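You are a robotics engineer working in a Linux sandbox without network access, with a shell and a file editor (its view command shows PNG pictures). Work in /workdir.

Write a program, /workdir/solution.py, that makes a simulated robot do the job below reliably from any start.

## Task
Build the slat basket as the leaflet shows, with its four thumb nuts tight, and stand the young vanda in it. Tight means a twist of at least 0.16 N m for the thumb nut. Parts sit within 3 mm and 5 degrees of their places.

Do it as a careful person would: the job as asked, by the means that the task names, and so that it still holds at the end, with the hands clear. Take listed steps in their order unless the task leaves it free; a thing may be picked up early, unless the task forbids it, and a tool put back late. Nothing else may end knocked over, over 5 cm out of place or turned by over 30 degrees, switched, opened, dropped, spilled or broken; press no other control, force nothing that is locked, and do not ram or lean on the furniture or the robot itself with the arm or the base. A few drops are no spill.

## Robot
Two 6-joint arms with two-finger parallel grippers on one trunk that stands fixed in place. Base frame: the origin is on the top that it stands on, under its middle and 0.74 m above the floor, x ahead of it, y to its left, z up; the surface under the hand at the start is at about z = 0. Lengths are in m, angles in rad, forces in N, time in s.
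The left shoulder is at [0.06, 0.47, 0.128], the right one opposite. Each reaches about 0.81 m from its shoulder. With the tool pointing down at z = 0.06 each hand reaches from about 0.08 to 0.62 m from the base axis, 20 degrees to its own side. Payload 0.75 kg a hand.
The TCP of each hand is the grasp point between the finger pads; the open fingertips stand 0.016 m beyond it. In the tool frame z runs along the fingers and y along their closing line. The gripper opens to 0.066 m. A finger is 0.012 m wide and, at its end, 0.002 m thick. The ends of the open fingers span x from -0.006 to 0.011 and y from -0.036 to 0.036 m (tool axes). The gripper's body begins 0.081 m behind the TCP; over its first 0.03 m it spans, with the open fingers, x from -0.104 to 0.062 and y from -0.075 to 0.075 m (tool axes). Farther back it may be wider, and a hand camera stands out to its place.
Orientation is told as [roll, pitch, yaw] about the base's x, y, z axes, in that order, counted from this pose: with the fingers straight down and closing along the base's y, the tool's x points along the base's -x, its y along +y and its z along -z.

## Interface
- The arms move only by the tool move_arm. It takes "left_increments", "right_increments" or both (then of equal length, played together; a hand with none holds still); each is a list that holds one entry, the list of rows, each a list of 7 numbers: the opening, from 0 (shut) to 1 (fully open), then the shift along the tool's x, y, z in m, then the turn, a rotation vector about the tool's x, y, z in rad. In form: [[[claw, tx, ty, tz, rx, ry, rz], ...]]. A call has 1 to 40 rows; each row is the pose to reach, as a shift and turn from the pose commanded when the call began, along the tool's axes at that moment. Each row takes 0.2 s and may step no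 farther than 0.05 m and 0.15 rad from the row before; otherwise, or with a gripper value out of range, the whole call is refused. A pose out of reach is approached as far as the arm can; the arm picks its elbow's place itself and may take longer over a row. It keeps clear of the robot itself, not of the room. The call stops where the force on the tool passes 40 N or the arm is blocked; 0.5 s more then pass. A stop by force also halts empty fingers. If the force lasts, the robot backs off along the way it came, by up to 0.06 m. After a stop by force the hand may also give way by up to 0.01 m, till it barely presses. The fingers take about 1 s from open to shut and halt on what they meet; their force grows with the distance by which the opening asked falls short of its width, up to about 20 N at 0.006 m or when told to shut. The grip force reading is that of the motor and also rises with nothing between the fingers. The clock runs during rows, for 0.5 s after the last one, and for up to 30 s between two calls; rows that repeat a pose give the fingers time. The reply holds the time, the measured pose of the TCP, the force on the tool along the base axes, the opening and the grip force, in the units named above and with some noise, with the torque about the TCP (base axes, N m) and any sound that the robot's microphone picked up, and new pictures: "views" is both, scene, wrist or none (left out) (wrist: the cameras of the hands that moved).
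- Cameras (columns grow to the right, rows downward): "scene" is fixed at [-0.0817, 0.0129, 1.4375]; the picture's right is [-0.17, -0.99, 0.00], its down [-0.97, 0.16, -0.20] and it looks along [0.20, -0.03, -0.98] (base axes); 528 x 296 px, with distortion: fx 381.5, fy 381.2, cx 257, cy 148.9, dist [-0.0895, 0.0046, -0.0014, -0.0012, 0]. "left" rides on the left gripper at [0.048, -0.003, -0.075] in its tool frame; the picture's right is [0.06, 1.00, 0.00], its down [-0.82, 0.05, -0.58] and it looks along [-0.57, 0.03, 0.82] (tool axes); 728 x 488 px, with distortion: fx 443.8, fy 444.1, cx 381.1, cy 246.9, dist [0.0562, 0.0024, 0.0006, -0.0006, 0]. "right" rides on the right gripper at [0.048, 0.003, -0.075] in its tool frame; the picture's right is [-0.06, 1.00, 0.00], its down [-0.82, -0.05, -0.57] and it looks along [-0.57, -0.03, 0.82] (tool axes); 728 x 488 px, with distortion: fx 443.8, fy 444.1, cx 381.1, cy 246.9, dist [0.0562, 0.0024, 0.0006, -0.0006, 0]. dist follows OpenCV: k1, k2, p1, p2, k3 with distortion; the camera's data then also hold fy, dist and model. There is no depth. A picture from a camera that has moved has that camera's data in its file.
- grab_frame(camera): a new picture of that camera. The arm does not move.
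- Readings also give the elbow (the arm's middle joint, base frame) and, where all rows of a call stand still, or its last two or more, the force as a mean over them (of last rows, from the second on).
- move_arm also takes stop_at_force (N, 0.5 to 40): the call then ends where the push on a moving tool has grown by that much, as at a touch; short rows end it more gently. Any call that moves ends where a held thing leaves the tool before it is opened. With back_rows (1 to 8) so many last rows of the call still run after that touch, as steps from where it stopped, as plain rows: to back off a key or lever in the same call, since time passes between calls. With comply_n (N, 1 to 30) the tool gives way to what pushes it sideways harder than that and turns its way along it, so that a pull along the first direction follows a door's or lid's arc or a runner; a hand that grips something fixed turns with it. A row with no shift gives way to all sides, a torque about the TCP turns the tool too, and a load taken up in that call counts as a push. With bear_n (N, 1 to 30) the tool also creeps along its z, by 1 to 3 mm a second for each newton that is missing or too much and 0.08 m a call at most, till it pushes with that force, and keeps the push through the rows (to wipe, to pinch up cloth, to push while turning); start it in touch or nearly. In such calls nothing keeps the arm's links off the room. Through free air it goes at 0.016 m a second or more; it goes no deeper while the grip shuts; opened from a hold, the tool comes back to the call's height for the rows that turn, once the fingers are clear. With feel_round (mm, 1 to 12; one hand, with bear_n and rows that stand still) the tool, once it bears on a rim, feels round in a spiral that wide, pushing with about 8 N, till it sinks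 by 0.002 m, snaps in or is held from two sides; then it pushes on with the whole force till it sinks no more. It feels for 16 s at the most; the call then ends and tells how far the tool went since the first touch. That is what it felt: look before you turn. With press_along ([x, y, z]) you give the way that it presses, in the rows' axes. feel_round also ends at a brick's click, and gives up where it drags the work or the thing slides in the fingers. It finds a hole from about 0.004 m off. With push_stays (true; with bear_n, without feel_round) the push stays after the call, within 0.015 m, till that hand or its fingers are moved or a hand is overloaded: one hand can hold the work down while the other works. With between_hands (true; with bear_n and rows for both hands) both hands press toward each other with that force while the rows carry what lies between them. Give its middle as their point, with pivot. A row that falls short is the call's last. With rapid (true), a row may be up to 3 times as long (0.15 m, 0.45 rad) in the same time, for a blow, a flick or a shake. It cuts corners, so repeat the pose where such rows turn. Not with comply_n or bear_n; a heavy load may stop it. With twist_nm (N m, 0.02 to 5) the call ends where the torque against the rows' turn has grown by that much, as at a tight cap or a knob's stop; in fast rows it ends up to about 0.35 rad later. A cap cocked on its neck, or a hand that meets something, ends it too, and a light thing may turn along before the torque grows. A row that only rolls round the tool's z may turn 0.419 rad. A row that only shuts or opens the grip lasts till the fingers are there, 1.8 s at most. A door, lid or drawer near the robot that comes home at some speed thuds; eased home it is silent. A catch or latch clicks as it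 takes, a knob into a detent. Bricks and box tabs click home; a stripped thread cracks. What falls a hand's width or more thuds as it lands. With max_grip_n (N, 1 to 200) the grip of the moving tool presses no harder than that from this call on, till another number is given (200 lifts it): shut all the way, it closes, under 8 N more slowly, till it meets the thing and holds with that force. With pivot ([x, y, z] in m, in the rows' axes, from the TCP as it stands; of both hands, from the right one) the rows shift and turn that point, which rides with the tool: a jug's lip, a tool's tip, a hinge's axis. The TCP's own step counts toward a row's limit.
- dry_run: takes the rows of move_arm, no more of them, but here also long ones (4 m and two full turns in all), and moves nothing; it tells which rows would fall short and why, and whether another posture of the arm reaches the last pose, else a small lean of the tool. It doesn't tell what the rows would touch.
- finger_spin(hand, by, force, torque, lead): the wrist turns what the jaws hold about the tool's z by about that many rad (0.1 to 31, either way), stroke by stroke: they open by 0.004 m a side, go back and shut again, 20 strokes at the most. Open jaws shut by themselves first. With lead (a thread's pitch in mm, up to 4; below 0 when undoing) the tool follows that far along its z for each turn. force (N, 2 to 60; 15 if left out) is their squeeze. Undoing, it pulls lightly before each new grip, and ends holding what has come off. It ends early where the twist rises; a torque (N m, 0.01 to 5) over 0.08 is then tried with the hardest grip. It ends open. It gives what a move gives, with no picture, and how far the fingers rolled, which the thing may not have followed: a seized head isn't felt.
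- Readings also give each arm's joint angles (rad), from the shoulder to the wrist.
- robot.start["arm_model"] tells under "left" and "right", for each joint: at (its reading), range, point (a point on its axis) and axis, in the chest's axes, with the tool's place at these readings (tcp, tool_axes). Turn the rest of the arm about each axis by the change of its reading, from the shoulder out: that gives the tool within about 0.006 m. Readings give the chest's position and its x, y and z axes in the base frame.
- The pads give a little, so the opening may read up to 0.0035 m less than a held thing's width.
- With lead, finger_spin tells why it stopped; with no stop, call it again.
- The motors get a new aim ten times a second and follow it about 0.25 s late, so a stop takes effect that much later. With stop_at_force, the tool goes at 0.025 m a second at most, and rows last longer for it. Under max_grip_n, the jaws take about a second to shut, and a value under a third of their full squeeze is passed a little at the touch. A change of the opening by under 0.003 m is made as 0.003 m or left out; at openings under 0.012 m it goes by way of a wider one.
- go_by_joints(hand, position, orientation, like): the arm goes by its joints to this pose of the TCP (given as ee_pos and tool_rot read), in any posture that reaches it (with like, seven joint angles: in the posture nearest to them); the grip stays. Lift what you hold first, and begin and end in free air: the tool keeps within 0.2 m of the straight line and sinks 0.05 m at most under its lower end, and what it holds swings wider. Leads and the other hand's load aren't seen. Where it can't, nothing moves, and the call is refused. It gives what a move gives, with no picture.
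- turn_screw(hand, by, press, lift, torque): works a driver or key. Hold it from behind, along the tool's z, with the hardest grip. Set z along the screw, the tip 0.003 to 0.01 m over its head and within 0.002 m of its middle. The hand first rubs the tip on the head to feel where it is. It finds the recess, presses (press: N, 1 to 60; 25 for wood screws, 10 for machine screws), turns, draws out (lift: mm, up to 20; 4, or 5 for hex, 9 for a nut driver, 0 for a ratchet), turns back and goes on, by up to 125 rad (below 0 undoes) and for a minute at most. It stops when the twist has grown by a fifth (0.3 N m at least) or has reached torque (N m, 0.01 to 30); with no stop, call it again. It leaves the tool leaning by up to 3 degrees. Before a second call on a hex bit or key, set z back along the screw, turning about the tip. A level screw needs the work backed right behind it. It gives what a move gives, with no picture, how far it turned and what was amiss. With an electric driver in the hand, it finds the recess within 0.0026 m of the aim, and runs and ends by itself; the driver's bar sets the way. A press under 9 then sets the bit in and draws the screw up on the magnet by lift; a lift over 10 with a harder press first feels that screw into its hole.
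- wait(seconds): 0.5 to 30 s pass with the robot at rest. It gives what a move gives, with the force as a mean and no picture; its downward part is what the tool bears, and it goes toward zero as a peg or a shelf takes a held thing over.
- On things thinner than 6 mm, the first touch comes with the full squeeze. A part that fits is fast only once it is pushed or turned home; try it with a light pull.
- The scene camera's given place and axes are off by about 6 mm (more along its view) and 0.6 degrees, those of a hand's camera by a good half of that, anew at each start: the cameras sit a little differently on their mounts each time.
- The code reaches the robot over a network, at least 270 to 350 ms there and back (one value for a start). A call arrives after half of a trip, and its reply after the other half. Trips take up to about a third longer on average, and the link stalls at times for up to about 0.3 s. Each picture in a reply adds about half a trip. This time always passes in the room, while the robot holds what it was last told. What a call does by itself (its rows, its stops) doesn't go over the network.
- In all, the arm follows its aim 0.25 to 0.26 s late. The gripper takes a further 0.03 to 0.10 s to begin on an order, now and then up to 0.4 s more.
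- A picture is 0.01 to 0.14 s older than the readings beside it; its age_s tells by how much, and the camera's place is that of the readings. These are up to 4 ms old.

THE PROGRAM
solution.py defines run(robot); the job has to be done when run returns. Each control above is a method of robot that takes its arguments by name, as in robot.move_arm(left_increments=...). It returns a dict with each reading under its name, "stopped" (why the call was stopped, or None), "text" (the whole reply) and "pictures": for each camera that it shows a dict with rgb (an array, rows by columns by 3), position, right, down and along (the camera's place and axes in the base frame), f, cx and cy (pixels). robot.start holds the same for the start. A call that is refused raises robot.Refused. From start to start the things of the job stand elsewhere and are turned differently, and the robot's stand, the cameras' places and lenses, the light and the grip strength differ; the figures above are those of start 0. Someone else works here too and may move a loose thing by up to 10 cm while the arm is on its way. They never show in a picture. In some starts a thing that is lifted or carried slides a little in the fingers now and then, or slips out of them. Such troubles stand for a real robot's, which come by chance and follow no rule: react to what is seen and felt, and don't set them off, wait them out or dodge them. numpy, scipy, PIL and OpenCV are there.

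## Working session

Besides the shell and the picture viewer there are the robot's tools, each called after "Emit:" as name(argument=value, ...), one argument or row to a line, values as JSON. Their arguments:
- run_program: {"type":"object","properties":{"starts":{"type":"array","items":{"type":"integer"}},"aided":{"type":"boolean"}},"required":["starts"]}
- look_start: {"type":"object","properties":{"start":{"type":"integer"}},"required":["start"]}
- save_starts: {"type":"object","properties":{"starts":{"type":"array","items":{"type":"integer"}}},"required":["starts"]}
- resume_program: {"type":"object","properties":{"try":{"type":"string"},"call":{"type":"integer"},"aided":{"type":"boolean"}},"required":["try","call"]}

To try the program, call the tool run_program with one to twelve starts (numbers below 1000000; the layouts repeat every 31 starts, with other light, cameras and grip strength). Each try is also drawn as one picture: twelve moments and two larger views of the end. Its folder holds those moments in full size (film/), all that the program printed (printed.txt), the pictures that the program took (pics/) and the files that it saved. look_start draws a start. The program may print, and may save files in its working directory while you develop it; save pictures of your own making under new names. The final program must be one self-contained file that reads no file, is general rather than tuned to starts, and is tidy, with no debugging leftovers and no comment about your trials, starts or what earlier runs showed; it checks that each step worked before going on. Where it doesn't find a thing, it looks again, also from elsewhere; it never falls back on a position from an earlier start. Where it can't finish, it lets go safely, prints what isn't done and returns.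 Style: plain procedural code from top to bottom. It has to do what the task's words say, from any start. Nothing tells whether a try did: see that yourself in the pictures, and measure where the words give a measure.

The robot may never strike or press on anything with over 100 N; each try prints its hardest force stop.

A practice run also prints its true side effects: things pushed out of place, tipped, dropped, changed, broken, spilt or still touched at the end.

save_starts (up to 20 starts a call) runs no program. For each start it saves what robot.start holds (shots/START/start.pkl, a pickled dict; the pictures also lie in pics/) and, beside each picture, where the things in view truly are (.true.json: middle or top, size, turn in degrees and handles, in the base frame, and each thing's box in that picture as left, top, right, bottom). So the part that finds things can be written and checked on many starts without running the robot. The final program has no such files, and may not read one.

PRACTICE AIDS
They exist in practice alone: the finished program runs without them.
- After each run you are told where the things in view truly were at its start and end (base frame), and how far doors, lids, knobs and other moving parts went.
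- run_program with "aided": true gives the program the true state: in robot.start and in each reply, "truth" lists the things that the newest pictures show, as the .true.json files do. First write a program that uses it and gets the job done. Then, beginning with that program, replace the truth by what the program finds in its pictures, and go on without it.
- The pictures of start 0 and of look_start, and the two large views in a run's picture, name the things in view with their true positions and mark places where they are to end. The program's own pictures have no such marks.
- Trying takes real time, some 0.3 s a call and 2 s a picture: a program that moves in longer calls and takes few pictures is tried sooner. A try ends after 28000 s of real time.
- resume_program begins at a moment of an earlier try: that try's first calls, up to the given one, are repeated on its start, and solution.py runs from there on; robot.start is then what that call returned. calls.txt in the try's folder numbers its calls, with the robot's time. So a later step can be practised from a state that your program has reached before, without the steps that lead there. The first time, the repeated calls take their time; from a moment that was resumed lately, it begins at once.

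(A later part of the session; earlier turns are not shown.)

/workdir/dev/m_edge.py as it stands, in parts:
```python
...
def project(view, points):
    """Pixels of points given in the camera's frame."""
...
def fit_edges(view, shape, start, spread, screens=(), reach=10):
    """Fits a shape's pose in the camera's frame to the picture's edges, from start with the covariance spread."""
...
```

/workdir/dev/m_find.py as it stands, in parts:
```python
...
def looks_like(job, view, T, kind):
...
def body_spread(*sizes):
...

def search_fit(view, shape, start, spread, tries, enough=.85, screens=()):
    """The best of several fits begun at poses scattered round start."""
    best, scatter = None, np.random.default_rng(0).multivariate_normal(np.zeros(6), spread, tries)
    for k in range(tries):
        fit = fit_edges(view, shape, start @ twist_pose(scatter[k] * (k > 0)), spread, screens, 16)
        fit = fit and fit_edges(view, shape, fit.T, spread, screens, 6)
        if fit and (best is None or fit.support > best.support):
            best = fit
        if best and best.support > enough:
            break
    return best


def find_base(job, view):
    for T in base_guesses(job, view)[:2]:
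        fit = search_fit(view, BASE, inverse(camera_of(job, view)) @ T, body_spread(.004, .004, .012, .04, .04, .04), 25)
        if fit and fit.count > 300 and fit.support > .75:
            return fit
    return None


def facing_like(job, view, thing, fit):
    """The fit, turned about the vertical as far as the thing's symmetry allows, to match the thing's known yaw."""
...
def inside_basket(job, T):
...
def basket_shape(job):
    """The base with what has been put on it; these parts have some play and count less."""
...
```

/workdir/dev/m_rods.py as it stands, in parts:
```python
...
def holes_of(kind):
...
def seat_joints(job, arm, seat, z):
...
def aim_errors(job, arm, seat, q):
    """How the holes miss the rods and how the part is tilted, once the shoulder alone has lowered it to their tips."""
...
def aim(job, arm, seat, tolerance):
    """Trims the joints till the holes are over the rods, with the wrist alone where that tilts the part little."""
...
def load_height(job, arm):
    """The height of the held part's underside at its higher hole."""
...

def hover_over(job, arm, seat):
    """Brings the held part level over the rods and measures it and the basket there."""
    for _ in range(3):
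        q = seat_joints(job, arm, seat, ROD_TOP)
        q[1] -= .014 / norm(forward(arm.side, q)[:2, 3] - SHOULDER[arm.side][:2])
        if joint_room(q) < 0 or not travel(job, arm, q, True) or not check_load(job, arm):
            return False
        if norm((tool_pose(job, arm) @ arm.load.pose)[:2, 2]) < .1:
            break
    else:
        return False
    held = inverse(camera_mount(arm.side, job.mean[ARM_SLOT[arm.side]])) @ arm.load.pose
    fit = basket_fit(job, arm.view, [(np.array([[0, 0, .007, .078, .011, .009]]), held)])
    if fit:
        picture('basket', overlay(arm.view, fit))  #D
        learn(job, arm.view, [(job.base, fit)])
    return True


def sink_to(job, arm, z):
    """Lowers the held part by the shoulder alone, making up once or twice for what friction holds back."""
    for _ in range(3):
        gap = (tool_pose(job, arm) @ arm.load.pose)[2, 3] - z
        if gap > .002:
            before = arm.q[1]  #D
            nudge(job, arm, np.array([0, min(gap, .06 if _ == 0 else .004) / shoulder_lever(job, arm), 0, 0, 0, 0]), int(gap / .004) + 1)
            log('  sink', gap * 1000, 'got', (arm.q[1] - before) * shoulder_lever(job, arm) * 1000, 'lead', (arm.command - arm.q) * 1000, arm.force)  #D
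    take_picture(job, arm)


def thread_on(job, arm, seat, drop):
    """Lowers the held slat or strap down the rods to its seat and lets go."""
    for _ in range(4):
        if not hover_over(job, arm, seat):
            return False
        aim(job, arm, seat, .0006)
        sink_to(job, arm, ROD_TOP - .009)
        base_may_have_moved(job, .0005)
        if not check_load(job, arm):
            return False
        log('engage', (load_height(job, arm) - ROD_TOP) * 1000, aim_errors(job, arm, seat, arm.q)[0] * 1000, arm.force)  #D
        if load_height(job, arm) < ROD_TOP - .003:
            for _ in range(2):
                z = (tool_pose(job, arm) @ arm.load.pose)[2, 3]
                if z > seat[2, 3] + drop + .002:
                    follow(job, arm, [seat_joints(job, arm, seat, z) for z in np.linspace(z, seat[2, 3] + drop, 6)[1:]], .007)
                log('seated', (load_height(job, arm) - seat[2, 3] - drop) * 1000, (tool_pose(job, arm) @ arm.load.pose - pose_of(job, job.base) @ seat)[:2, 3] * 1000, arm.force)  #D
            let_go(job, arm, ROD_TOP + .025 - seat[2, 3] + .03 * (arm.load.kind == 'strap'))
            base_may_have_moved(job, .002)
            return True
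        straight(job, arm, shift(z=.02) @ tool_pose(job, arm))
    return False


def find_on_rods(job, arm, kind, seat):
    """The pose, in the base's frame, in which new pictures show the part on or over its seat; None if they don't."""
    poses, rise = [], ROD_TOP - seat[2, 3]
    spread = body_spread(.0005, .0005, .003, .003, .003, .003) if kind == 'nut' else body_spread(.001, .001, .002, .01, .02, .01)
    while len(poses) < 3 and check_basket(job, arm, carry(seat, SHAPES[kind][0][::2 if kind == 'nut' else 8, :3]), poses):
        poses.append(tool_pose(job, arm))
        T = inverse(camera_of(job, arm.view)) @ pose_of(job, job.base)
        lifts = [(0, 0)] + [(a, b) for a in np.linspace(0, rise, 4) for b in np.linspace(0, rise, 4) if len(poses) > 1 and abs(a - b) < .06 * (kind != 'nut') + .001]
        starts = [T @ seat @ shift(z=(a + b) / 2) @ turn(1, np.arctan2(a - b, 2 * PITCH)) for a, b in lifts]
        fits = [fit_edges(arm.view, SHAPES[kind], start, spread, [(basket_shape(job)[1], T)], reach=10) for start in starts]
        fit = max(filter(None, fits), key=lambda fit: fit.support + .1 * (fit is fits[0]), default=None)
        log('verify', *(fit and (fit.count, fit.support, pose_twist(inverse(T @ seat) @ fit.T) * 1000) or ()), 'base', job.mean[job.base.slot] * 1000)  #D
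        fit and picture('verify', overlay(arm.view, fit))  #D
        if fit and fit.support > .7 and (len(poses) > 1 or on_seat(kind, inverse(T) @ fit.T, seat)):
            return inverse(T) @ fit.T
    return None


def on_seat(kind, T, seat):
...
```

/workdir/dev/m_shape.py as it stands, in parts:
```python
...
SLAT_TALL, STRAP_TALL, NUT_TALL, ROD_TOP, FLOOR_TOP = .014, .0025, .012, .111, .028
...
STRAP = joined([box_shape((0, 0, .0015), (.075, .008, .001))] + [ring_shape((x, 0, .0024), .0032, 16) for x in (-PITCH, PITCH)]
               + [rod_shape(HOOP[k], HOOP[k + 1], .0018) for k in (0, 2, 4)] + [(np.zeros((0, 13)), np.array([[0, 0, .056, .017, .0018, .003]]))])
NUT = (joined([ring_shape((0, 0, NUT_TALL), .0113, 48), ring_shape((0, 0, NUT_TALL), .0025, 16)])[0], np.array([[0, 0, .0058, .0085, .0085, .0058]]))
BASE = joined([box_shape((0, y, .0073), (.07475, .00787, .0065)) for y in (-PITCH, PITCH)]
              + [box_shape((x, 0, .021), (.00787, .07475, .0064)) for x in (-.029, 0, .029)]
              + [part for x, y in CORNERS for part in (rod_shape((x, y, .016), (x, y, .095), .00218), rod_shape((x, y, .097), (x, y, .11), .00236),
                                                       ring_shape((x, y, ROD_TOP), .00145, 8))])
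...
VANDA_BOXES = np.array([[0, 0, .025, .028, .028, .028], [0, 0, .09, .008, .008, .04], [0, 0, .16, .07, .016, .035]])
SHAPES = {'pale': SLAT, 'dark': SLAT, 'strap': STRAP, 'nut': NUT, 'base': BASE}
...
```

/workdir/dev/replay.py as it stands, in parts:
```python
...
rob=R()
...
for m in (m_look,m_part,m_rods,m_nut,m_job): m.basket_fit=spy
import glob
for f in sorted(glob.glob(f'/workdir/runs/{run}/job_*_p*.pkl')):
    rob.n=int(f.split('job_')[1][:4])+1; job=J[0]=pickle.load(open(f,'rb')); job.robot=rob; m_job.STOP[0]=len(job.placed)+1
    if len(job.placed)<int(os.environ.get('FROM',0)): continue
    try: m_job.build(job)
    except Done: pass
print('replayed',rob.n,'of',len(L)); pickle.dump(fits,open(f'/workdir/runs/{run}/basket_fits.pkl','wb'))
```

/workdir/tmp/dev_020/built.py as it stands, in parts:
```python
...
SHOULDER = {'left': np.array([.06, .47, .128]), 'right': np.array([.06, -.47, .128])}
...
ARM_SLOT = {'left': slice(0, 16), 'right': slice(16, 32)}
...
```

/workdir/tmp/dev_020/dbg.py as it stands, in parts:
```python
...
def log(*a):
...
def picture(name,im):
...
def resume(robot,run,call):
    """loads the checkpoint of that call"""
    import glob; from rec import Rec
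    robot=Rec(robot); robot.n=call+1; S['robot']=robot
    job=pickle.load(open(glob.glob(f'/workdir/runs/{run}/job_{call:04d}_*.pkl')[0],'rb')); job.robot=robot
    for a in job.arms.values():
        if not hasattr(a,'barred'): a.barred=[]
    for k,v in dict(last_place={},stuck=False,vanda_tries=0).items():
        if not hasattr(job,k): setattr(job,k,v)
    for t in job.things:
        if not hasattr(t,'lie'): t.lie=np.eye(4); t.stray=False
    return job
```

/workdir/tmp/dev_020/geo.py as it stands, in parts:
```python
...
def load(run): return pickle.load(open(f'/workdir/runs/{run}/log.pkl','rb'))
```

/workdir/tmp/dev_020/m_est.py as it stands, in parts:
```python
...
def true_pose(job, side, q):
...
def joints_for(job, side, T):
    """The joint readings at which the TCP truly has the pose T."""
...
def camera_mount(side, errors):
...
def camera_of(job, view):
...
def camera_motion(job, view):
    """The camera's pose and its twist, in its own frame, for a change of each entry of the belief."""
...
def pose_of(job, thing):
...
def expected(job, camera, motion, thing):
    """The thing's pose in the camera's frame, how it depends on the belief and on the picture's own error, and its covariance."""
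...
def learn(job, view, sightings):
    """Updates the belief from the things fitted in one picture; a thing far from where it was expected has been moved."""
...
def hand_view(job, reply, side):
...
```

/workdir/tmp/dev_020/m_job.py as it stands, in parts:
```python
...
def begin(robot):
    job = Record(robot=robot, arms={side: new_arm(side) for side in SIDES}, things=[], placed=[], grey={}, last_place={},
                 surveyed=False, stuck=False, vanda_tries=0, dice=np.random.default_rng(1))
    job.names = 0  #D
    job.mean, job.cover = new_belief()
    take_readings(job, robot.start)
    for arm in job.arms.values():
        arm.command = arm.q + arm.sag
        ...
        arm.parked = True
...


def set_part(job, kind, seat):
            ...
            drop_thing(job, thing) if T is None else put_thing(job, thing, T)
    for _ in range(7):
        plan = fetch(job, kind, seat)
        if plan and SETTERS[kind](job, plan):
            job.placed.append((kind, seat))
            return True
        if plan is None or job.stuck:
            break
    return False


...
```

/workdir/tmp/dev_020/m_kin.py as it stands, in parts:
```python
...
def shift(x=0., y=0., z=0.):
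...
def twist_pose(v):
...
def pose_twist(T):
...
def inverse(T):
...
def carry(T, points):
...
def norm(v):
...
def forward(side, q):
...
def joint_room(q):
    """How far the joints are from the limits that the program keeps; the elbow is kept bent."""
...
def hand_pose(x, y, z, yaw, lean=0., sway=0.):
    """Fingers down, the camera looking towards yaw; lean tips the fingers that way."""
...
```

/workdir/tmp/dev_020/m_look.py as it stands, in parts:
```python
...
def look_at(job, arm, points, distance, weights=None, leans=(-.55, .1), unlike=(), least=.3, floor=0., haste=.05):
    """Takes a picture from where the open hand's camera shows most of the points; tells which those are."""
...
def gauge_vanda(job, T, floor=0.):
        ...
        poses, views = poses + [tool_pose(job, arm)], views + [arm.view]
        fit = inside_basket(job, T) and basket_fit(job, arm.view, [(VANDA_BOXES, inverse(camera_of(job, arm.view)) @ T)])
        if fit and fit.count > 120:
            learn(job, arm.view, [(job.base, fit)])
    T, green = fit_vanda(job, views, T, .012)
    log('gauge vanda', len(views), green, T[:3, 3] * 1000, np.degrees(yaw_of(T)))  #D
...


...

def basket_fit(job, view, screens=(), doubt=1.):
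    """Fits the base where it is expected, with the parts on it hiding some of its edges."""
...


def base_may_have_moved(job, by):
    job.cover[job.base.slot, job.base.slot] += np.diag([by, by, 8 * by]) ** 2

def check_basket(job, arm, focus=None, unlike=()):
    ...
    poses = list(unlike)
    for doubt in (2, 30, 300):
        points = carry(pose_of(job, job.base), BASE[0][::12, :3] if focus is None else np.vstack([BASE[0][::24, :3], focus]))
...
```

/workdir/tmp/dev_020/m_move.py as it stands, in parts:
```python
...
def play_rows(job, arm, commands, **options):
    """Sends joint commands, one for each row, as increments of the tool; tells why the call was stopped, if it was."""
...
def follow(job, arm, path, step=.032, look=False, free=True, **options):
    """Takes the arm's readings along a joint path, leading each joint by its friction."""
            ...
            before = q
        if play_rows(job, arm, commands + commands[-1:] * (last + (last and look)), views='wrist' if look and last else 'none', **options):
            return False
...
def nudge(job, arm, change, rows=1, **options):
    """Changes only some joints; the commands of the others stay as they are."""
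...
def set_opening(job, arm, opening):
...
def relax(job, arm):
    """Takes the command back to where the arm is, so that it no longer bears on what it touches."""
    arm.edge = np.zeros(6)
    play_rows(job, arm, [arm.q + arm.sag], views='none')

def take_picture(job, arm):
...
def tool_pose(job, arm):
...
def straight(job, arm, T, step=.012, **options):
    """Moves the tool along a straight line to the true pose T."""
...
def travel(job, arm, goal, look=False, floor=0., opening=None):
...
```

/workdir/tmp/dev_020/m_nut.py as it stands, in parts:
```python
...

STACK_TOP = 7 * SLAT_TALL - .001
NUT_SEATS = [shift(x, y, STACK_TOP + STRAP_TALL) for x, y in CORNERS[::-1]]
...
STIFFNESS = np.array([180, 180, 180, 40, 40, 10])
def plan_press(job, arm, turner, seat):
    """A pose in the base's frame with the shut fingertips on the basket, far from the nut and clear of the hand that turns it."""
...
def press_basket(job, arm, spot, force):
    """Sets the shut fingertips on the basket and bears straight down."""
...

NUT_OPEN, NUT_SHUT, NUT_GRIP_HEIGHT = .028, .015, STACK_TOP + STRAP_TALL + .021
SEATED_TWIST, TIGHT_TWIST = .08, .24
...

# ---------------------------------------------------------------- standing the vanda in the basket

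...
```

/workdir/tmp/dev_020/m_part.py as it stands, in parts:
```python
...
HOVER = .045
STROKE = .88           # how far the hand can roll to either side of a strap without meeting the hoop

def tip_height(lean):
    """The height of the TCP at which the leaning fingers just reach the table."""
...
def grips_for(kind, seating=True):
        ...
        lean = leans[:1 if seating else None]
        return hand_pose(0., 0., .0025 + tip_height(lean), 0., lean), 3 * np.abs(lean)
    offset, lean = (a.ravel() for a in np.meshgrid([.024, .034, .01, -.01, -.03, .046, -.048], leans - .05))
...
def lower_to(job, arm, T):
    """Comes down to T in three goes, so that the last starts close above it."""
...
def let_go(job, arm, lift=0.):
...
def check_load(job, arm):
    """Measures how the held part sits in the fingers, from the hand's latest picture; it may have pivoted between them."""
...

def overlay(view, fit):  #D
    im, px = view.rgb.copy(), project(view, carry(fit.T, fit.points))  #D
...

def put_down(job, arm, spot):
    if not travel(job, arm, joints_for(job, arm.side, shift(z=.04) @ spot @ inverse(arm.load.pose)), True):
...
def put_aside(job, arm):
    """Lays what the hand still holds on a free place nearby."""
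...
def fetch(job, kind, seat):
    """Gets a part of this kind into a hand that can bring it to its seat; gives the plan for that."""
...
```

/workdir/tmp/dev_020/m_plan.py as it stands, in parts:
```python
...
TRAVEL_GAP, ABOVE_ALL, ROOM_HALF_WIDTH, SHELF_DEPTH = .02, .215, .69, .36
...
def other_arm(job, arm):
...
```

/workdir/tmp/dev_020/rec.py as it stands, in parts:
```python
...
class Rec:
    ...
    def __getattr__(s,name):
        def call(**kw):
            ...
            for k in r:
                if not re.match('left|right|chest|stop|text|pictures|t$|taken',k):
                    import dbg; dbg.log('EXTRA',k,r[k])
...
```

```bash
cd /workdir; python3 - <<'EOF'
s=open('dev/replay.py').read()
s=s.replace("import glob\n","""import glob
eng=[]; rl=m_rods.load_height; ae=m_rods.aim_errors; SEAT=[None]
def ae2(job,arm,seat,q): SEAT[0]=seat; return ae(job,arm,seat,q)
m_rods.aim_errors=m_nut.aim_errors=ae2
def lh(job,arm):
    h=rl(job,arm); r=L[rob.n-1][2]
    if r['pictures'] and not (eng and eng[-1]['n']==rob.n-1):
        eng.append(dict(n=rob.n-1,side=arm.side,q=arm.q,mean=job.mean.copy(),cover=job.cover.copy(),placed=list(job.placed),slot=job.base.slot,load=copy.deepcopy(arm.load),seat=SEAT[0],h=h))
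    return h
m_rods.load_height=m_nut.load_height=lh
""",1)
s+="pickle.dump(eng,open(f'/workdir/runs/{run}/engage.pkl','wb'))\n"
open('dev/replay.py','w').write(s)
EOF
export OMP_NUM_THREADS=1 OPENBLAS_NUM_THREADS=1
(for s in 0 7 8; do python3 dev/replay.py tmp/dev_020 020_start$s; done) > tmp/r1.txt 2>&1 &
(for s in 13 2 3; do python3 dev/replay.py tmp/dev_020 020_start$s; done) > tmp/r2.txt 2>&1; wait; cat tmp/r1.txt tmp/r2.txt
cat > tmp/t31.py <<'EOF'
import sys; sys.path.insert(0,'/workdir/dev')
from tu import *
from m_job import *
np.set_printoptions(suppress=True,linewidth=220,precision=1)
R=[]
for run in sys.argv[1:]:
    F=pickle.load(open(f'/workdir/runs/{run}/engage.pkl','rb')); L=rec.load(run); print('==',run)
    for f in F:
        out=[]
        for mode in ('none','base','whole','two'):
            job=Record(mean=f['mean'].copy(),cover=f['cover'].copy(),placed=f['placed'],base=Record(kind='base',slot=f['slot'],lie=np.eye(4),seen=0,stray=False))
            base_may_have_moved(job,.001)
            view=hand_view(job,L[f['n']][2],f['side']); load=f['load']
            held=inverse(camera_mount(view.side,job.mean[ARM_SLOT[view.side]]))@load.pose
            scr=[(np.array([[0,0,.007,.078,.011,.009]] if load.kind!='nut' else [[0,0,.006,.013,.013,.007]]),held)]
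            T,_,_,spread=expected(job,*camera_motion(job,view),job.base)
            spread=4*spread+body_spread(.0005,.0005,.0003,.002,.002,.004); B=basket_shape(job)
            fit=None if mode=='none' else search_fit(view,(BASE[0],B[1]) if mode=='base' else B,T,spread,1,.75,scr)
            if mode=='two' and fit:
                f2=fit_edges(view,(BASE[0],B[1]),fit.T,body_spread(.001,.001,.001,.01,.01,.01),scr,4)
                fit=f2 if f2 and f2.count>100 else fit
            if fit: learn(job,view,[(job.base,fit)])
            h=holes_of(load.kind); miss=(carry(true_pose(job,view.side,view.q)@load.pose,h)-carry(pose_of(job,job.base)@f['seat'],h))[:,:2]*1000
            out.append((norm(miss).max(),fit.count if fit else 0,fit.support if fit else 0))
        print(f['n'],len(f['placed']),load.kind,round((f['h']-ROD_TOP)*1000,1),*[f'| {a:.1f} ({b} {c:.2f})' for a,b,c in out])
        R.append([len(f['placed'])]+[o[0] for o in out])
R=np.array(R)
for lo,hi in((0,4),(4,8),(8,12),(12,14),(14,20)):
    m=(R[:,0]>=lo)&(R[:,0]<hi); print(lo,hi,m.sum(),np.median(R[m,1:],0).round(2).tolist(),np.percentile(R[m,1:],90,axis=0).round(2).tolist())
EOF
python3 tmp/t31.py 020_start{0,2,3,7,8,13} | awk '$2>=10 || /==/ || /\[/'
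```

```text
Not done: part 15
replayed 621 of 628
Not done: part 12
replayed 243 of 244
Not done: part 14
replayed 322 of 323
Not done: part 15
replayed 390 of 391
Not done: part 14
replayed 440 of 441
Not done: part 16
replayed 735 of 736
== 020_start0
205 10 pale -8.7 | 0.9 (0 0.00) | 0.8 (226 0.97) | 0.8 (261 0.97) | 0.8 (226 0.97)
232 11 pale -2.9 | 3.3 (0 0.00) | 2.0 (245 0.98) | 1.9 (296 0.95) | 2.0 (245 0.98)
244 11 pale -8.5 | 1.0 (0 0.00) | 0.9 (235 0.99) | 0.8 (276 0.96) | 0.9 (235 0.99)
281 12 strap -7.9 | 3.1 (0 0.00) | 2.4 (177 0.96) | 2.6 (277 0.86) | 2.3 (177 0.97)
298 13 strap -5.4 | 1.1 (0 0.00) | 0.8 (216 0.91) | 0.9 (266 0.88) | 0.8 (216 0.90)
319 14 nut -5.4 | 0.8 (0 0.00) | 0.2 (28 0.96) | 0.5 (167 0.81) | 0.5 (167 0.81)
503 14 nut -7.4 | 0.5 (0 0.00) | 2.3 (26 0.08) | 1.6 (192 0.06) | 1.6 (192 0.06)
562 14 nut -6.5 | 1.1 (0 0.00) | 1.0 (34 0.00) | 1.7 (193 0.05) | 1.7 (193 0.05)
== 020_start2
269 10 pale -10.1 | 0.8 (0 0.00) | 0.8 (225 0.96) | 0.8 (263 0.97) | 0.8 (225 0.96)
283 11 pale -9.3 | 1.2 (0 0.00) | 1.3 (177 0.94) | 1.6 (307 0.93) | 1.3 (177 0.95)
359 12 strap -6.6 | 1.5 (0 0.00) | 1.5 (205 0.80) | 3.3 (260 0.78) | 3.2 (188 0.82)
406 12 strap -8.5 | 2.4 (0 0.00) | 22.1 (105 0.22) | 8.8 (256 0.39) | 10.4 (124 0.40)
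== 020_start3
264 10 pale -0.8 | 1.2 (0 0.00) | 1.0 (164 0.94) | 2.2 (328 0.69) | 0.9 (164 0.94)
270 10 pale -7.3 | 2.6 (0 0.00) | 3.5 (158 0.91) | 1.6 (310 0.71) | 3.3 (157 0.92)
302 11 pale -7.0 | 1.2 (0 0.00) | 0.9 (242 0.98) | 1.2 (298 0.96) | 1.0 (238 0.98)
336 12 strap -6.3 | 1.4 (0 0.00) | 0.6 (211 0.90) | 0.4 (276 0.84) | 0.6 (211 0.89)
370 13 strap -4.8 | 0.3 (0 0.00) | 0.5 (184 0.88) | 0.5 (263 0.89) | 0.5 (186 0.88)
384 14 nut -4.6 | 0.8 (0 0.00) | 0.5 (45 0.96) | 0.6 (197 0.91) | 0.6 (197 0.91)
528 15 nut -5.3 | 0.6 (0 0.00) | 0.6 (44 0.80) | 0.1 (201 0.89) | 0.1 (201 0.89)
643 15 nut 0.8 | 1.2 (0 0.00) | 6.8 (53 0.30) | 6.2 (199 0.18) | 6.2 (199 0.18)
658 15 nut 1.3 | 1.0 (0 0.00) | 2.8 (45 0.20) | 5.3 (199 0.20) | 5.3 (199 0.20)
668 15 nut 0.9 | 2.8 (0 0.00) | 6.8 (46 0.22) | 5.9 (196 0.20) | 5.9 (196 0.20)
674 15 nut 1.1 | 0.9 (0 0.00) | 2.9 (46 0.20) | 3.7 (198 0.15) | 3.7 (198 0.15)
== 020_start7
237 10 pale -9.6 | 2.6 (0 0.00) | 2.1 (218 0.95) | 2.1 (246 0.94) | 2.1 (218 0.95)
== 020_start8
236 10 pale -10.2 | 0.5 (0 0.00) | 0.3 (229 0.97) | 0.4 (264 0.95) | 0.3 (229 0.97)
259 11 pale -10.0 | 1.5 (0 0.00) | 1.7 (197 0.99) | 1.8 (233 0.98) | 1.7 (197 0.99)
296 12 strap -12.3 | 2.9 (0 0.00) | 2.8 (183 0.75) | 2.8 (267 0.66) | 2.8 (182 0.76)
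317 12 strap -8.3 | 1.4 (0 0.00) | 0.8 (30 0.60) | 1.5 (163 0.63) | 1.5 (163 0.63)
== 020_start13
211 10 pale -7.2 | 1.4 (0 0.00) | 4.3 (129 0.96) | 1.1 (264 0.94) | 1.3 (135 0.96)
226 11 pale -9.8 | 1.1 (0 0.00) | 0.7 (180 0.84) | 0.9 (233 0.83) | 0.7 (180 0.85)
253 12 strap -4.0 | 1.4 (0 0.00) | 1.5 (198 0.85) | 1.5 (247 0.87) | 1.5 (198 0.83)
268 13 strap -9.9 | 1.4 (0 0.00) | 1.1 (193 0.98) | 0.8 (238 0.98) | 1.2 (190 0.99)
282 14 nut -5.4 | 1.1 (0 0.00) | 0.4 (79 0.91) | 0.7 (436 0.74) | 0.7 (436 0.74)
0 4 25 [1.59, 0.86, 1.04, 0.83] [2.95, 1.95, 2.17, 1.97]
4 8 24 [1.23, 0.93, 0.95, 0.92] [1.96, 1.69, 1.2, 1.59]
8 12 25 [1.22, 0.97, 0.86, 0.96] [2.62, 2.05, 1.85, 1.91]
12 14 10 [1.42, 1.32, 1.48, 1.51] [2.92, 4.74, 3.87, 3.97]
14 20 10 [0.97, 1.68, 1.61, 1.61] [1.37, 6.78, 5.92, 5.92]
```

```bash
cd /workdir; python3 - <<'EOF'
p='dev/m_look.py'; s=open(p).read()
a=s.index('def basket_fit'); b=s.index('def base_may_have_moved')
s=s[:a]+'''def basket_fit(job, view, screens=(), doubt=.004):
    """Fits the basket as it has been built so far, searching about as far as doubt from where it is expected."""
    T, _, _, spread = expected(job, *camera_motion(job, view), job.base)
    spread = 4 * spread + body_spread(doubt, doubt, .0003, .002, .002, 7 * doubt)
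    fit = search_fit(view, basket_shape(job), T, spread, int(3000 * doubt), .9 if screens else .72, list(screens))
    log('basket fit', *(fit and (fit.count, fit.support, pose_twist(inverse(T) @ fit.T) * 1000) or ()))  #D
    return fit if fit and fit.count > 100 and fit.support > .62 else None


'''+s[b:]
s=s.replace("for doubt in (2, 30, 300):","for doubt in (.004, .012, .03):")
open(p,'w').write(s)
EOF
cat > tmp/t32.py <<'EOF'
import sys; sys.path.insert(0,'/workdir/dev')
from tu import *
from m_job import *
import m_look
m_look.log=lambda *a: LOG.append(a)
np.set_printoptions(suppress=True,linewidth=220,precision=1)
R=[];LOG=[]
for run in sys.argv[1:]:
    F=pickle.load(open(f'/workdir/runs/{run}/engage.pkl','rb')); L=rec.load(run); print('==',run)
    for f in F:
        out=[]
        for off in ((0,0,0),(0,.009,0),(.002,-.009,.03)):
            job=Record(mean=f['mean'].copy(),cover=f['cover'].copy(),placed=f['placed'],base=Record(kind='base',slot=f['slot'],lie=np.eye(4),seen=0,stray=False))
            job.mean[f['slot']]+=off
            base_may_have_moved(job,.001)
            view=hand_view(job,L[f['n']][2],f['side']); load=f['load']
            held=inverse(camera_mount(view.side,job.mean[ARM_SLOT[view.side]]))@load.pose
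            scr=[(np.array([[0,0,.007,.078,.011,.009]] if load.kind!='nut' else [[0,0,.006,.013,.013,.007]]),held)]
            t=time.time(); fit=basket_fit(job,view,scr,.006); t=time.time()-t
            if fit: learn(job,view,[(job.base,fit)])
            h=holes_of(load.kind); miss=(carry(true_pose(job,view.side,view.q)@load.pose,h)-carry(pose_of(job,job.base)@f['seat'],h))[:,:2]*1000
            out.append((norm(miss).max(),*(LOG[-1][1:3] or (0,0)),t))
        print(f['n'],len(f['placed']),load.kind,round((f['h']-ROD_TOP)*1000,1),*[f'| {a:.1f} ({b} {c:.2f} {t:.1f})' for a,b,c,t in out],'<<<' if max(o[0] for o in out)>3 else '')
        R.append([len(f['placed'])]+[o[0] for o in out])
R=np.array(R)
for lo,hi in((0,4),(4,8),(8,12),(12,14),(14,20)):
    m=(R[:,0]>=lo)&(R[:,0]<hi); print(lo,hi,m.sum(),np.median(R[m,1:],0).round(2).tolist(),np.percentile(R[m,1:],90,axis=0).round(2).tolist())
EOF
export OMP_NUM_THREADS=1 OPENBLAS_NUM_THREADS=1; python3 tmp/t32.py 020_start{0,2,3,7,8,13} | awk '$2>=12 || /==/ || /\[/ || /<<</'
```

```text
== 020_start0
40 0 dark -11.2 | 0.9 (237 1.00 0.0) | 1.0 (237 1.00 0.1) | 9.0 (231 0.94 0.0) <<<
59 1 dark -8.6 | 2.4 (255 0.98 0.0) | 6.7 (257 0.95 0.0) | 2.2 (255 0.98 0.1) <<<
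111 4 pale -8.6 | 0.9 (269 0.99 0.0) | 8.7 (281 0.90 0.1) | 8.4 (262 0.95 0.0) <<<
141 6 dark -11.7 | 0.7 (260 0.96 0.0) | 10.4 (262 0.91 0.0) | 0.6 (260 0.96 0.1) <<<
173 8 pale -11.2 | 0.7 (275 0.95 0.0) | 7.4 (275 0.92 0.0) | 11.2 (223 0.92 0.0) <<<
281 12 strap -7.9 | 2.6 (277 0.86 0.7) | 2.6 (277 0.87 0.7) | 2.6 (277 0.86 0.8) 
298 13 strap -5.4 | 0.9 (266 0.88 0.7) | 0.8 (266 0.88 0.8) | 0.8 (266 0.88 0.7) 
319 14 nut -5.4 | 0.5 (167 0.81 0.6) | 9.6 (178 0.61 0.7) | 0.5 (167 0.81 0.7) <<<
503 14 nut -7.4 | 0.5 (114 0.11 0.6) | 9.3 (124 0.08 0.7) | 6.9 (151 0.08 0.7) <<<
562 14 nut -6.5 | 1.1 (154 0.27 0.7) | 8.2 (145 0.12 0.7) | 8.1 (184 0.26 0.6) <<<
== 020_start2
48 0 dark -10.4 | 1.2 (230 1.00 0.0) | 10.5 (225 0.95 0.0) | 1.1 (230 1.00 0.1) <<<
72 1 dark -5.9 | 1.3 (214 1.00 0.0) | 14.5 (213 0.98 0.0) | 9.3 (215 0.96 0.0) <<<
97 2 pale 0.3 | 5.4 (366 0.99 0.0) | 5.5 (362 0.92 0.1) | 5.4 (366 0.99 0.1) <<<
141 4 pale -7.0 | 0.6 (276 0.98 0.0) | 0.6 (276 0.98 0.0) | 8.9 (291 0.90 0.1) <<<
359 12 strap -6.6 | 13.4 (288 0.84 0.8) | 3.8 (260 0.78 0.9) | 13.4 (288 0.85 0.9) <<<
406 12 strap -8.5 | 2.4 (263 0.41 0.8) | 6.9 (269 0.38 0.8) | 11.7 (248 0.62 0.8) <<<
== 020_start3
59 0 dark -6.9 | 0.7 (248 1.00 0.0) | 0.8 (247 1.00 0.1) | 8.7 (244 0.95 0.0) <<<
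79 1 dark -10.5 | 0.7 (236 0.99 0.0) | 8.8 (232 0.99 0.0) | 6.8 (235 0.96 0.0) <<<
264 10 pale -0.8 | 2.2 (328 0.69 0.7) | 7.7 (342 0.67 0.8) | 11.9 (350 0.53 0.7) <<<
270 10 pale -7.3 | 1.6 (310 0.71 0.7) | 10.0 (345 0.68 0.7) | 9.0 (309 0.61 0.7) <<<
336 12 strap -6.3 | 0.4 (276 0.84 0.8) | 0.3 (276 0.84 0.9) | 0.3 (276 0.84 1.0) 
370 13 strap -4.8 | 0.5 (263 0.89 1.0) | 0.6 (263 0.89 0.9) | 0.6 (263 0.89 0.9) 
384 14 nut -4.6 | 0.6 (197 0.91 0.0) | 0.6 (197 0.91 0.2) | 0.6 (197 0.91 0.1) 
528 15 nut -5.3 | 0.1 (201 0.89 0.7) | 27.9 (207 0.68 0.7) | 0.1 (201 0.89 0.7) <<<
643 15 nut 0.8 | 1.2 (288 0.19 0.7) | 10.1 (228 0.22 0.7) | 6.6 (228 0.23 0.7) <<<
658 15 nut 1.3 | 1.0 (238 0.20 0.7) | 8.0 (207 0.20 0.7) | 8.8 (205 0.21 0.7) <<<
668 15 nut 0.9 | 2.8 (311 0.23 0.7) | 11.7 (270 0.24 0.8) | 5.1 (229 0.23 0.8) <<<
674 15 nut 1.1 | 0.9 (237 0.19 0.7) | 9.0 (260 0.22 0.7) | 7.4 (288 0.20 0.7) <<<
== 020_start7
39 0 dark -7.6 | 0.3 (206 1.00 0.0) | 8.3 (193 0.98 0.0) | 8.8 (218 0.92 0.0) <<<
62 1 dark -9.0 | 1.1 (223 0.99 0.0) | 8.1 (227 0.99 0.0) | 10.1 (219 1.00 0.0) <<<
79 2 pale -7.8 | 1.4 (254 0.99 0.0) | 8.0 (252 0.95 0.0) | 1.4 (254 0.99 0.1) <<<
112 4 pale -8.9 | 1.2 (214 1.00 0.0) | 6.1 (212 0.94 0.0) | 9.4 (215 0.99 0.0) <<<
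206 8 pale -9.2 | 1.2 (213 0.96 0.0) | 1.3 (213 0.96 0.2) | 14.7 (215 0.91 0.0) <<<
222 9 pale -7.6 | 1.1 (285 0.94 0.0) | 0.9 (285 0.94 0.0) | 11.6 (247 0.91 0.0) <<<
== 020_start8
43 0 dark -10.5 | 0.8 (182 1.00 0.0) | 9.1 (192 0.95 0.0) | 8.8 (181 1.00 0.0) <<<
67 1 dark -7.5 | 1.4 (232 1.00 0.0) | 4.6 (248 0.93 0.0) | 10.3 (243 0.96 0.0) <<<
83 2 pale -7.7 | 0.7 (292 0.99 0.0) | 8.4 (287 0.93 0.0) | 0.6 (292 0.99 0.1) <<<
125 4 pale -7.4 | 1.1 (213 1.00 0.0) | 9.2 (220 0.99 0.0) | 12.9 (214 0.93 0.0) <<<
149 5 pale -8.2 | 1.0 (245 0.97 0.0) | 9.7 (223 0.91 0.0) | 9.1 (254 0.91 0.0) <<<
203 8 pale -10.6 | 0.4 (222 0.99 0.0) | 11.7 (224 0.98 0.0) | 10.2 (188 0.93 0.0) <<<
296 12 strap -12.3 | 10.4 (263 0.78 0.7) | 2.8 (267 0.66 0.7) | 10.5 (263 0.78 0.7) <<<
317 12 strap -8.3 | 1.5 (163 0.63 0.6) | 1.5 (163 0.63 0.6) | 1.4 (166 0.63 0.6) 
== 020_start13
55 1 dark -6.4 | 1.0 (260 0.98 0.0) | 10.8 (252 1.00 0.0) | 1.2 (260 0.98 0.1) <<<
89 3 pale -8.2 | 3.1 (261 0.99 0.0) | 3.2 (261 0.99 0.1) | 3.1 (261 0.99 0.1) <<<
105 4 pale -7.9 | 0.4 (191 1.00 0.0) | 0.4 (191 1.00 0.1) | 8.9 (200 0.92 0.0) <<<
127 5 pale -6.6 | 0.8 (245 0.98 0.0) | 10.1 (223 0.93 0.0) | 7.9 (247 0.92 0.0) <<<
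197 9 pale -8.2 | 0.1 (260 0.94 0.0) | 0.1 (260 0.94 0.1) | 8.9 (258 0.90 0.0) <<<
253 12 strap -4.0 | 1.5 (247 0.87 0.8) | 1.5 (246 0.89 0.8) | 8.5 (270 0.63 0.8) <<<
268 13 strap -9.9 | 0.8 (238 0.98 0.1) | 0.8 (238 0.98 0.2) | 0.8 (238 0.98 0.2) 
282 14 nut -5.4 | 0.7 (436 0.74 1.1) | 0.7 (436 0.74 1.3) | 0.7 (436 0.75 1.2) 
0 4 25 [1.04, 3.15, 1.53] [2.17, 9.91, 9.18]
4 8 24 [0.95, 1.05, 1.07] [1.2, 9.58, 9.04]
8 12 25 [0.87, 1.03, 1.22] [1.85, 7.6, 11.45]
12 14 10 [1.48, 1.52, 2.03] [10.7, 4.09, 11.86]
14 20 10 [0.82, 9.17, 5.82] [1.37, 13.29, 8.14]
```

```bash
cd /workdir; python3 - <<'EOF'
def sub(p,old,new):
    s=open(p).read(); assert s.count(old)==1,(p,old,s.count(old)); open(p,'w').write(s.replace(old,new))
def between(p,a,b,new):
    s=open(p).read(); i=s.index(a); j=s.index(b,i) if b else len(s); open(p,'w').write(s[:i]+new+s[j:])
# search with a preference for the expected pose
between('dev/m_find.py','def search_fit','def find_base','''def search_fit(view, shape, start, spread, tries, enough=.85, screens=(), favour=0.):
    """The best of several fits begun at poses scattered round start; the one begun at start itself is favoured."""
    best, score, scatter = None, 0., np.random.default_rng(0).multivariate_normal(np.zeros(6), spread, tries)
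    for k in range(tries):
        fit = fit_edges(view, shape, start @ twist_pose(scatter[k] * (k > 0)), spread, screens, 16)
        fit = fit and fit_edges(view, shape, fit.T, spread, screens, 6)
        if fit and fit.support > score:
            best, score = fit, fit.support + favour * (k == 0)
        if best and best.support > enough:
            break
    return best


''')
between('dev/m_look.py','def basket_fit','','''def locate_basket(job, view, screens=(), doubt=.004):
    """Fits the basket as built so far, searching about as far as doubt; tells how well the picture agrees, None if it shows too little."""
    T, _, _, spread = expected(job, *camera_motion(job, view), job.base)
    spread = 4 * spread + body_spread(doubt, doubt, .0003, .002, .002, 7 * doubt)
    fit = search_fit(view, basket_shape(job), T, spread, int(3000 * doubt), .9 if screens else .72, screens, .04)
    log('basket fit', *(fit and (fit.count, fit.support, pose_twist(inverse(T) @ fit.T) * 1000) or ()))  #D
    if not fit or fit.count < 100:
        return None
    if fit.support > .62:
        picture('basket', overlay(view, fit))  #D
        learn(job, view, [(job.base, facing_like(job, view, job.base, fit))])
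    return fit.support


def overlay(view, fit):  #D
    im, px = view.rgb.copy(), project(view, carry(fit.T, fit.points))  #D
    for p, m in zip(px, fit.matched):  #D
        cv2.circle(im, (int(p[0] * 16), int(p[1] * 16)), 20, (0, 255, 255) if m else (255, 0, 255), -1, cv2.LINE_AA, 4)  #D
    return im  #D


def base_may_have_moved(job, by):
    job.cover[job.base.slot, job.base.slot] += np.diag([by, by, 8 * by]) ** 2
    job.base_known = False


def check_basket(job, arm, focus=None, unlike=()):
    """Looks at the basket till it has been fitted."""
    poses = list(unlike)
    for doubt in (.004, .012, .03, .06):
        points = carry(pose_of(job, job.base), BASE[0][::12, :3] if focus is None else np.vstack([BASE[0][::24, :3], focus]))
        if look_at(job, arm, points, .27 + 2 * doubt, unlike=poses, leans=(-.55, .2), haste=.12) is None:
            break
        poses.append(tool_pose(job, arm))
        job.base_known = (locate_basket(job, arm.view, doubt=doubt) or 0) > .62
        if job.base_known:
            return True
    return False
''')
sub('dev/m_look.py','''        fit = inside_basket(job, T) and basket_fit(job, arm.view, [(VANDA_BOXES, inverse(camera_of(job, arm.view)) @ T)])
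        if fit and fit.count > 120:
            learn(job, arm.view, [(job.base, fit)])
''','''        if inside_basket(job, T):
            locate_basket(job, arm.view, [(VANDA_BOXES, inverse(camera_of(job, arm.view)) @ T)], .001)
''')
between('dev/m_part.py','def overlay','def put_down','')
sub('dev/m_part.py',"return hand_pose(0., 0., .0025 + tip_height(lean), 0., lean), 3 * np.abs(lean)","return hand_pose(NUT_IN_HAND[0], 0., .0025 + tip_height(lean), 0., lean), 3 * np.abs(lean)")
sub('dev/m_part.py',"STROKE = .88 ","NUT_IN_HAND = np.array([.0015, 0, .019])\nSTROKE = .88 ")
between('dev/m_rods.py','def hover_over','def sink_to','''def basket_in_place(job, arm):
    """Measures the basket past the held part, in the hand's latest picture; false if it isn't there."""
    held = inverse(camera_mount(arm.side, job.mean[ARM_SLOT[arm.side]])) @ arm.load.pose
    support = locate_basket(job, arm.view, [(SHAPES[arm.load.kind][1] + [0, 0, 0, .003, .003, .003], held)], .005)
    return support is None or support > .45


def hover_over(job, arm, seat):
    """Brings the held part level over the rods and measures it and the basket there."""
    for _ in range(3):
        q = seat_joints(job, arm, seat, ROD_TOP)
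        q[1] -= .014 / norm(forward(arm.side, q)[:2, 3] - SHOULDER[arm.side][:2])
        if joint_room(q) < 0 or not travel(job, arm, q, True) or not check_load(job, arm):
            return False
        if norm((tool_pose(job, arm) @ arm.load.pose)[:2, 2]) < .1:
            return basket_in_place(job, arm)
    return False


''')
between('dev/m_rods.py','def thread_on','def find_on_rods','''def engage(job, arm, seat, depth):
    """Lowers the held part that far over the rods' tips, and tries again if it stands on them or has missed them."""
    for _ in range(4):
        job.base_known = False
        if not hover_over(job, arm, seat):
            return False
        aim(job, arm, seat, .0006)
        sink_to(job, arm, ROD_TOP - depth)
        base_may_have_moved(job, .0007)
        held = check_load(job, arm) and basket_in_place(job, arm)
        held and log('engage', (load_height(job, arm) - ROD_TOP) * 1000, aim_errors(job, arm, seat, arm.q)[0] * 1000, arm.force)  #D
        if held and load_height(job, arm) < ROD_TOP - .003 and np.abs(aim_errors(job, arm, seat, arm.q)[0]).max() < .0045:
            return True
        straight(job, arm, shift(z=.025) @ tool_pose(job, arm))
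        if not arm.load:
            break
    return False


def thread_on(job, arm, seat, drop):
    """Lowers the held slat or strap down the rods to its seat and lets go."""
    if not engage(job, arm, seat, .009):
        return False
    for _ in range(2):
        z = (tool_pose(job, arm) @ arm.load.pose)[2, 3]
        if z > seat[2, 3] + drop + .002:
            follow(job, arm, [seat_joints(job, arm, seat, z) for z in np.linspace(z, seat[2, 3] + drop, 6)[1:]], .007, free=False)
    log('seated', (load_height(job, arm) - seat[2, 3] - drop) * 1000, (tool_pose(job, arm) @ arm.load.pose - pose_of(job, job.base) @ seat)[:2, 3] * 1000, arm.force)  #D
    let_go(job, arm, ROD_TOP + .025 - seat[2, 3] + .03 * (arm.load.kind == 'strap'))
    base_may_have_moved(job, .002)
    return True


''')
sub('dev/m_rods.py',"if fit and fit.support > .7 and (len(poses)","if fit and fit.support > .7 and (kind != 'strap' or looks_like(job, arm.view, fit.T, kind)) and (len(poses)")
sub('dev/m_shape.py',"np.array([[0, 0, .056, .017, .0018, .003]]))])","np.array([[0, 0, .056, .017, .0018, .003]]))])")
# nut
sub('dev/m_nut.py',"STACK_TOP = 7 * SLAT_TALL - .001","STACK_TOP = 7 * SLAT_TALL - .0005")
between('dev/m_nut.py','NUT_OPEN, NUT_SHUT','# ---------------------------------------------------------------- standing','''NUT_OPEN, NUT_SHUT = .029, .013
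TIGHT_TWIST = .25      # the least 0.16 N m, the friction of the last joint and a margin
TWIST_PER_RAD = .35    # how fast the twist grows once the nut bears on the strap


def roll(job, arm, q6, views='none'):
    """Works the fingers, then turns the last joint alone to q6."""
    change = q6 - arm.command[5]
    commands = [arm.command + [0, 0, 0, 0, 0, change * share] for share in np.linspace(0, 1, int(abs(change) / .4) + 2)]
    return not play_rows(job, arm, commands, views=views)


def twist_felt(arm):
    """The twist on the last joint, from the motor's torque and from how far the joint lags."""
    return (arm.moment[2] + .9 * STIFFNESS[5] * (arm.command[5] - arm.q[5])) / 2


def centre_on_nut(job, arm):
    """Trims the wrist and the shoulder till the nut in the latest picture is well between the open fingers; false if it isn't seen."""
    for _ in range(6):
        mount, tool = camera_mount(arm.side, job.mean[ARM_SLOT[arm.side]]), tool_pose(job, arm)
        start = inverse(tool @ mount) @ shift(*carry(tool, NUT_IN_HAND[None])[0])
        fit = search_fit(arm.view, NUT, start, body_spread(.003, .003, .003, .004, .004, .004), 14, .8)
        if not fit or fit.support < .6:
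            picture('nonut', arm.view.rgb)  #D
            log('NO NUT', fit and fit.support)  #D
            return False
        miss = (mount @ fit.T)[:3, 3] - NUT_IN_HAND
        log('  centre', miss * 1000, fit.support, 'nut', (inverse(pose_of(job, job.base)) @ tool @ mount @ fit.T)[:3, 3] * 1000)  #D
        joints = [3, 4] * int(norm(miss[:2] * [1, .7]) > .0013) + [1] * int(not -.001 < miss[2] < .0016)
        if joints:
            J = np.array([carry(inverse(forward(arm.side, arm.q)) @ forward(arm.side, arm.q + d), NUT_IN_HAND[None])[0] - NUT_IN_HAND for d in np.eye(6) * 1e-4]) * 1e4
            change = np.zeros(6)
            change[joints] = .8 * np.linalg.lstsq(J[joints].T, miss, rcond=None)[0]
            nudge(job, arm, change)
        if norm(miss[:2] * [1, .7]) < .0025 and -.002 < miss[2] < .0035:
            return True
        take_picture(job, arm)
    return True


def run_down(job, arm, middle):
    """Spins the nut down in strokes, in ever shorter steps as the twist grows, till three steps in a row meet the full twist."""
    most, slow = 0., 0
    for _ in range(45):
        arm.opening, felt = NUT_OPEN, [0., 0.]
        if not roll(job, arm, middle - STROKE, 'wrist') or not centre_on_nut(job, arm):
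            return False
        arm.opening = NUT_SHUT
        while arm.command[5] < middle + STROKE - .03:
            step = STROKE if most < .11 else max(.07, (TIGHT_TWIST - .05 - most) / TWIST_PER_RAD)
            if not roll(job, arm, min(arm.command[5] + step, middle + STROKE)) or arm.width < NUT_SHUT + .005:
                log('OFF NUT', arm.width * 1000)  #D
                break
            felt.append(twist_felt(arm))
            most = max(most, felt[-1])
            if min(felt[-3:]) > TIGHT_TWIST - .04 and np.mean(felt[-3:]) > TIGHT_TWIST - .01 * min(slow, 3):
                log('tight', np.array(felt[2:]) * 100, arm.width * 1000)  #D
                return True
        log('stroke', np.array(felt[2:]) * 100, 'w', arm.width * 1000, 'F', other_arm(job, arm).force)  #D
        most, slow = max(felt), slow + (len(felt) > 14)
        if slow > 6:
            break
    return False


def tighten(job, arm, seat, force):
    """Turns the nut between the fingers tight while the other hand holds the basket; both hands then rise."""
    holder, middle, tight = other_arm(job, arm), arm.q[5], False
    for _ in range(4):
        spot = plan_press(job, holder, arm, seat)
        pressing = spot is not None and press_basket(job, holder, spot, force)
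        if pressing:
            picture('press', job.robot.grab_frame(camera='scene')['pictures']['scene']['rgb'])  #D
            tight = run_down(job, arm, middle)
            arm.opening = NUT_OPEN
            roll(job, arm, middle)
        if tool_pose(job, holder)[2, 3] < ABOVE_ALL:
            relax(job, holder)
            straight(job, holder, shift(z=.04) @ tool_pose(job, holder), .008, free=False)
        if pressing:
            break
    set_opening(job, arm, NUT_OPEN)
    straight(job, arm, shift(z=.03) @ tool_pose(job, arm))
    base_may_have_moved(job, .003)
    return tight


def set_nut(job, plan):
    """Screws the held nut on, and goes back to it as long as it is on its rod and not tight."""
    arm, seat = plan.arm, plan.seat
    if not engage(job, arm, seat, .007):
        return False
    relax(job, arm)
    job.last_place['nut'], arm.load = tool_pose(job, arm)[:2, 3], None
    for force in (10., 12., 14.):
        tight = tighten(job, arm, seat, force)
        T = find_on_rods(job, arm, 'nut', seat)
        log('NUT', tight, T is not None and (T - seat)[:3, 3] * 1000)  #D
        if tight and (T is None or on_seat('nut', T, seat)):
            return True
        if T is None:
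            return False
        grip = pose_of(job, job.base) @ shift(z=max(T[2, 3] - seat[2, 3], .002)) @ seat @ plan.grip
        if not travel(job, arm, joints_for(job, arm.side, shift(z=.024) @ grip), opening=NUT_OPEN + .004) or not lower_to(job, arm, grip):
            break
    job.stuck = True
    return False


''')
between('dev/m_nut.py','\n\nHOOK = ','','')
sub('dev/m_move.py',"play_rows(job, arm, [arm.q + arm.sag], views='none')","play_rows(job, arm, list(np.linspace(arm.command, arm.q + arm.sag, 4)[1:]), views='none')")
sub('dev/m_move.py','''        if play_rows(job, arm, commands + commands[-1:] * (last + (last and look))''','''        commands = [(arm.command + commands[0]) / 2] * int(np.abs(commands[0] - arm.command).sum() > .14) + commands
        if play_rows(job, arm, commands + commands[-1:] * (last + (last and look))''')
sub('dev/m_job.py','''    for _ in range(7):
        plan = fetch(job, kind, seat)
''','''    for _ in range(7):
        if not all([put_aside(job, arm) for arm in job.arms.values()]):
            break
        if not job.base_known and not any(check_basket(job, arm) for arm in sorted(job.arms.values(), key=lambda arm: arm.parked)):
            break
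        plan = fetch(job, kind, seat)
''')
sub('dev/m_job.py',"surveyed=False, stuck=False,","surveyed=False, base_known=True, stuck=False,")
sub('dev/dbg.py',"stuck=False,vanda_tries=0","stuck=False,vanda_tries=0,base_known=True")
sub('dev/rec.py',"t$|taken'","t$|taken|truth'")
EOF
python3 dev/build.py | grep -v "unused local"; grep -n "lower_to\|straight(" dev/m_*.py | wc -l
```

```text
unused globals ['layer_seats', 'rod_shape']
twice []
1919 lines
18
```

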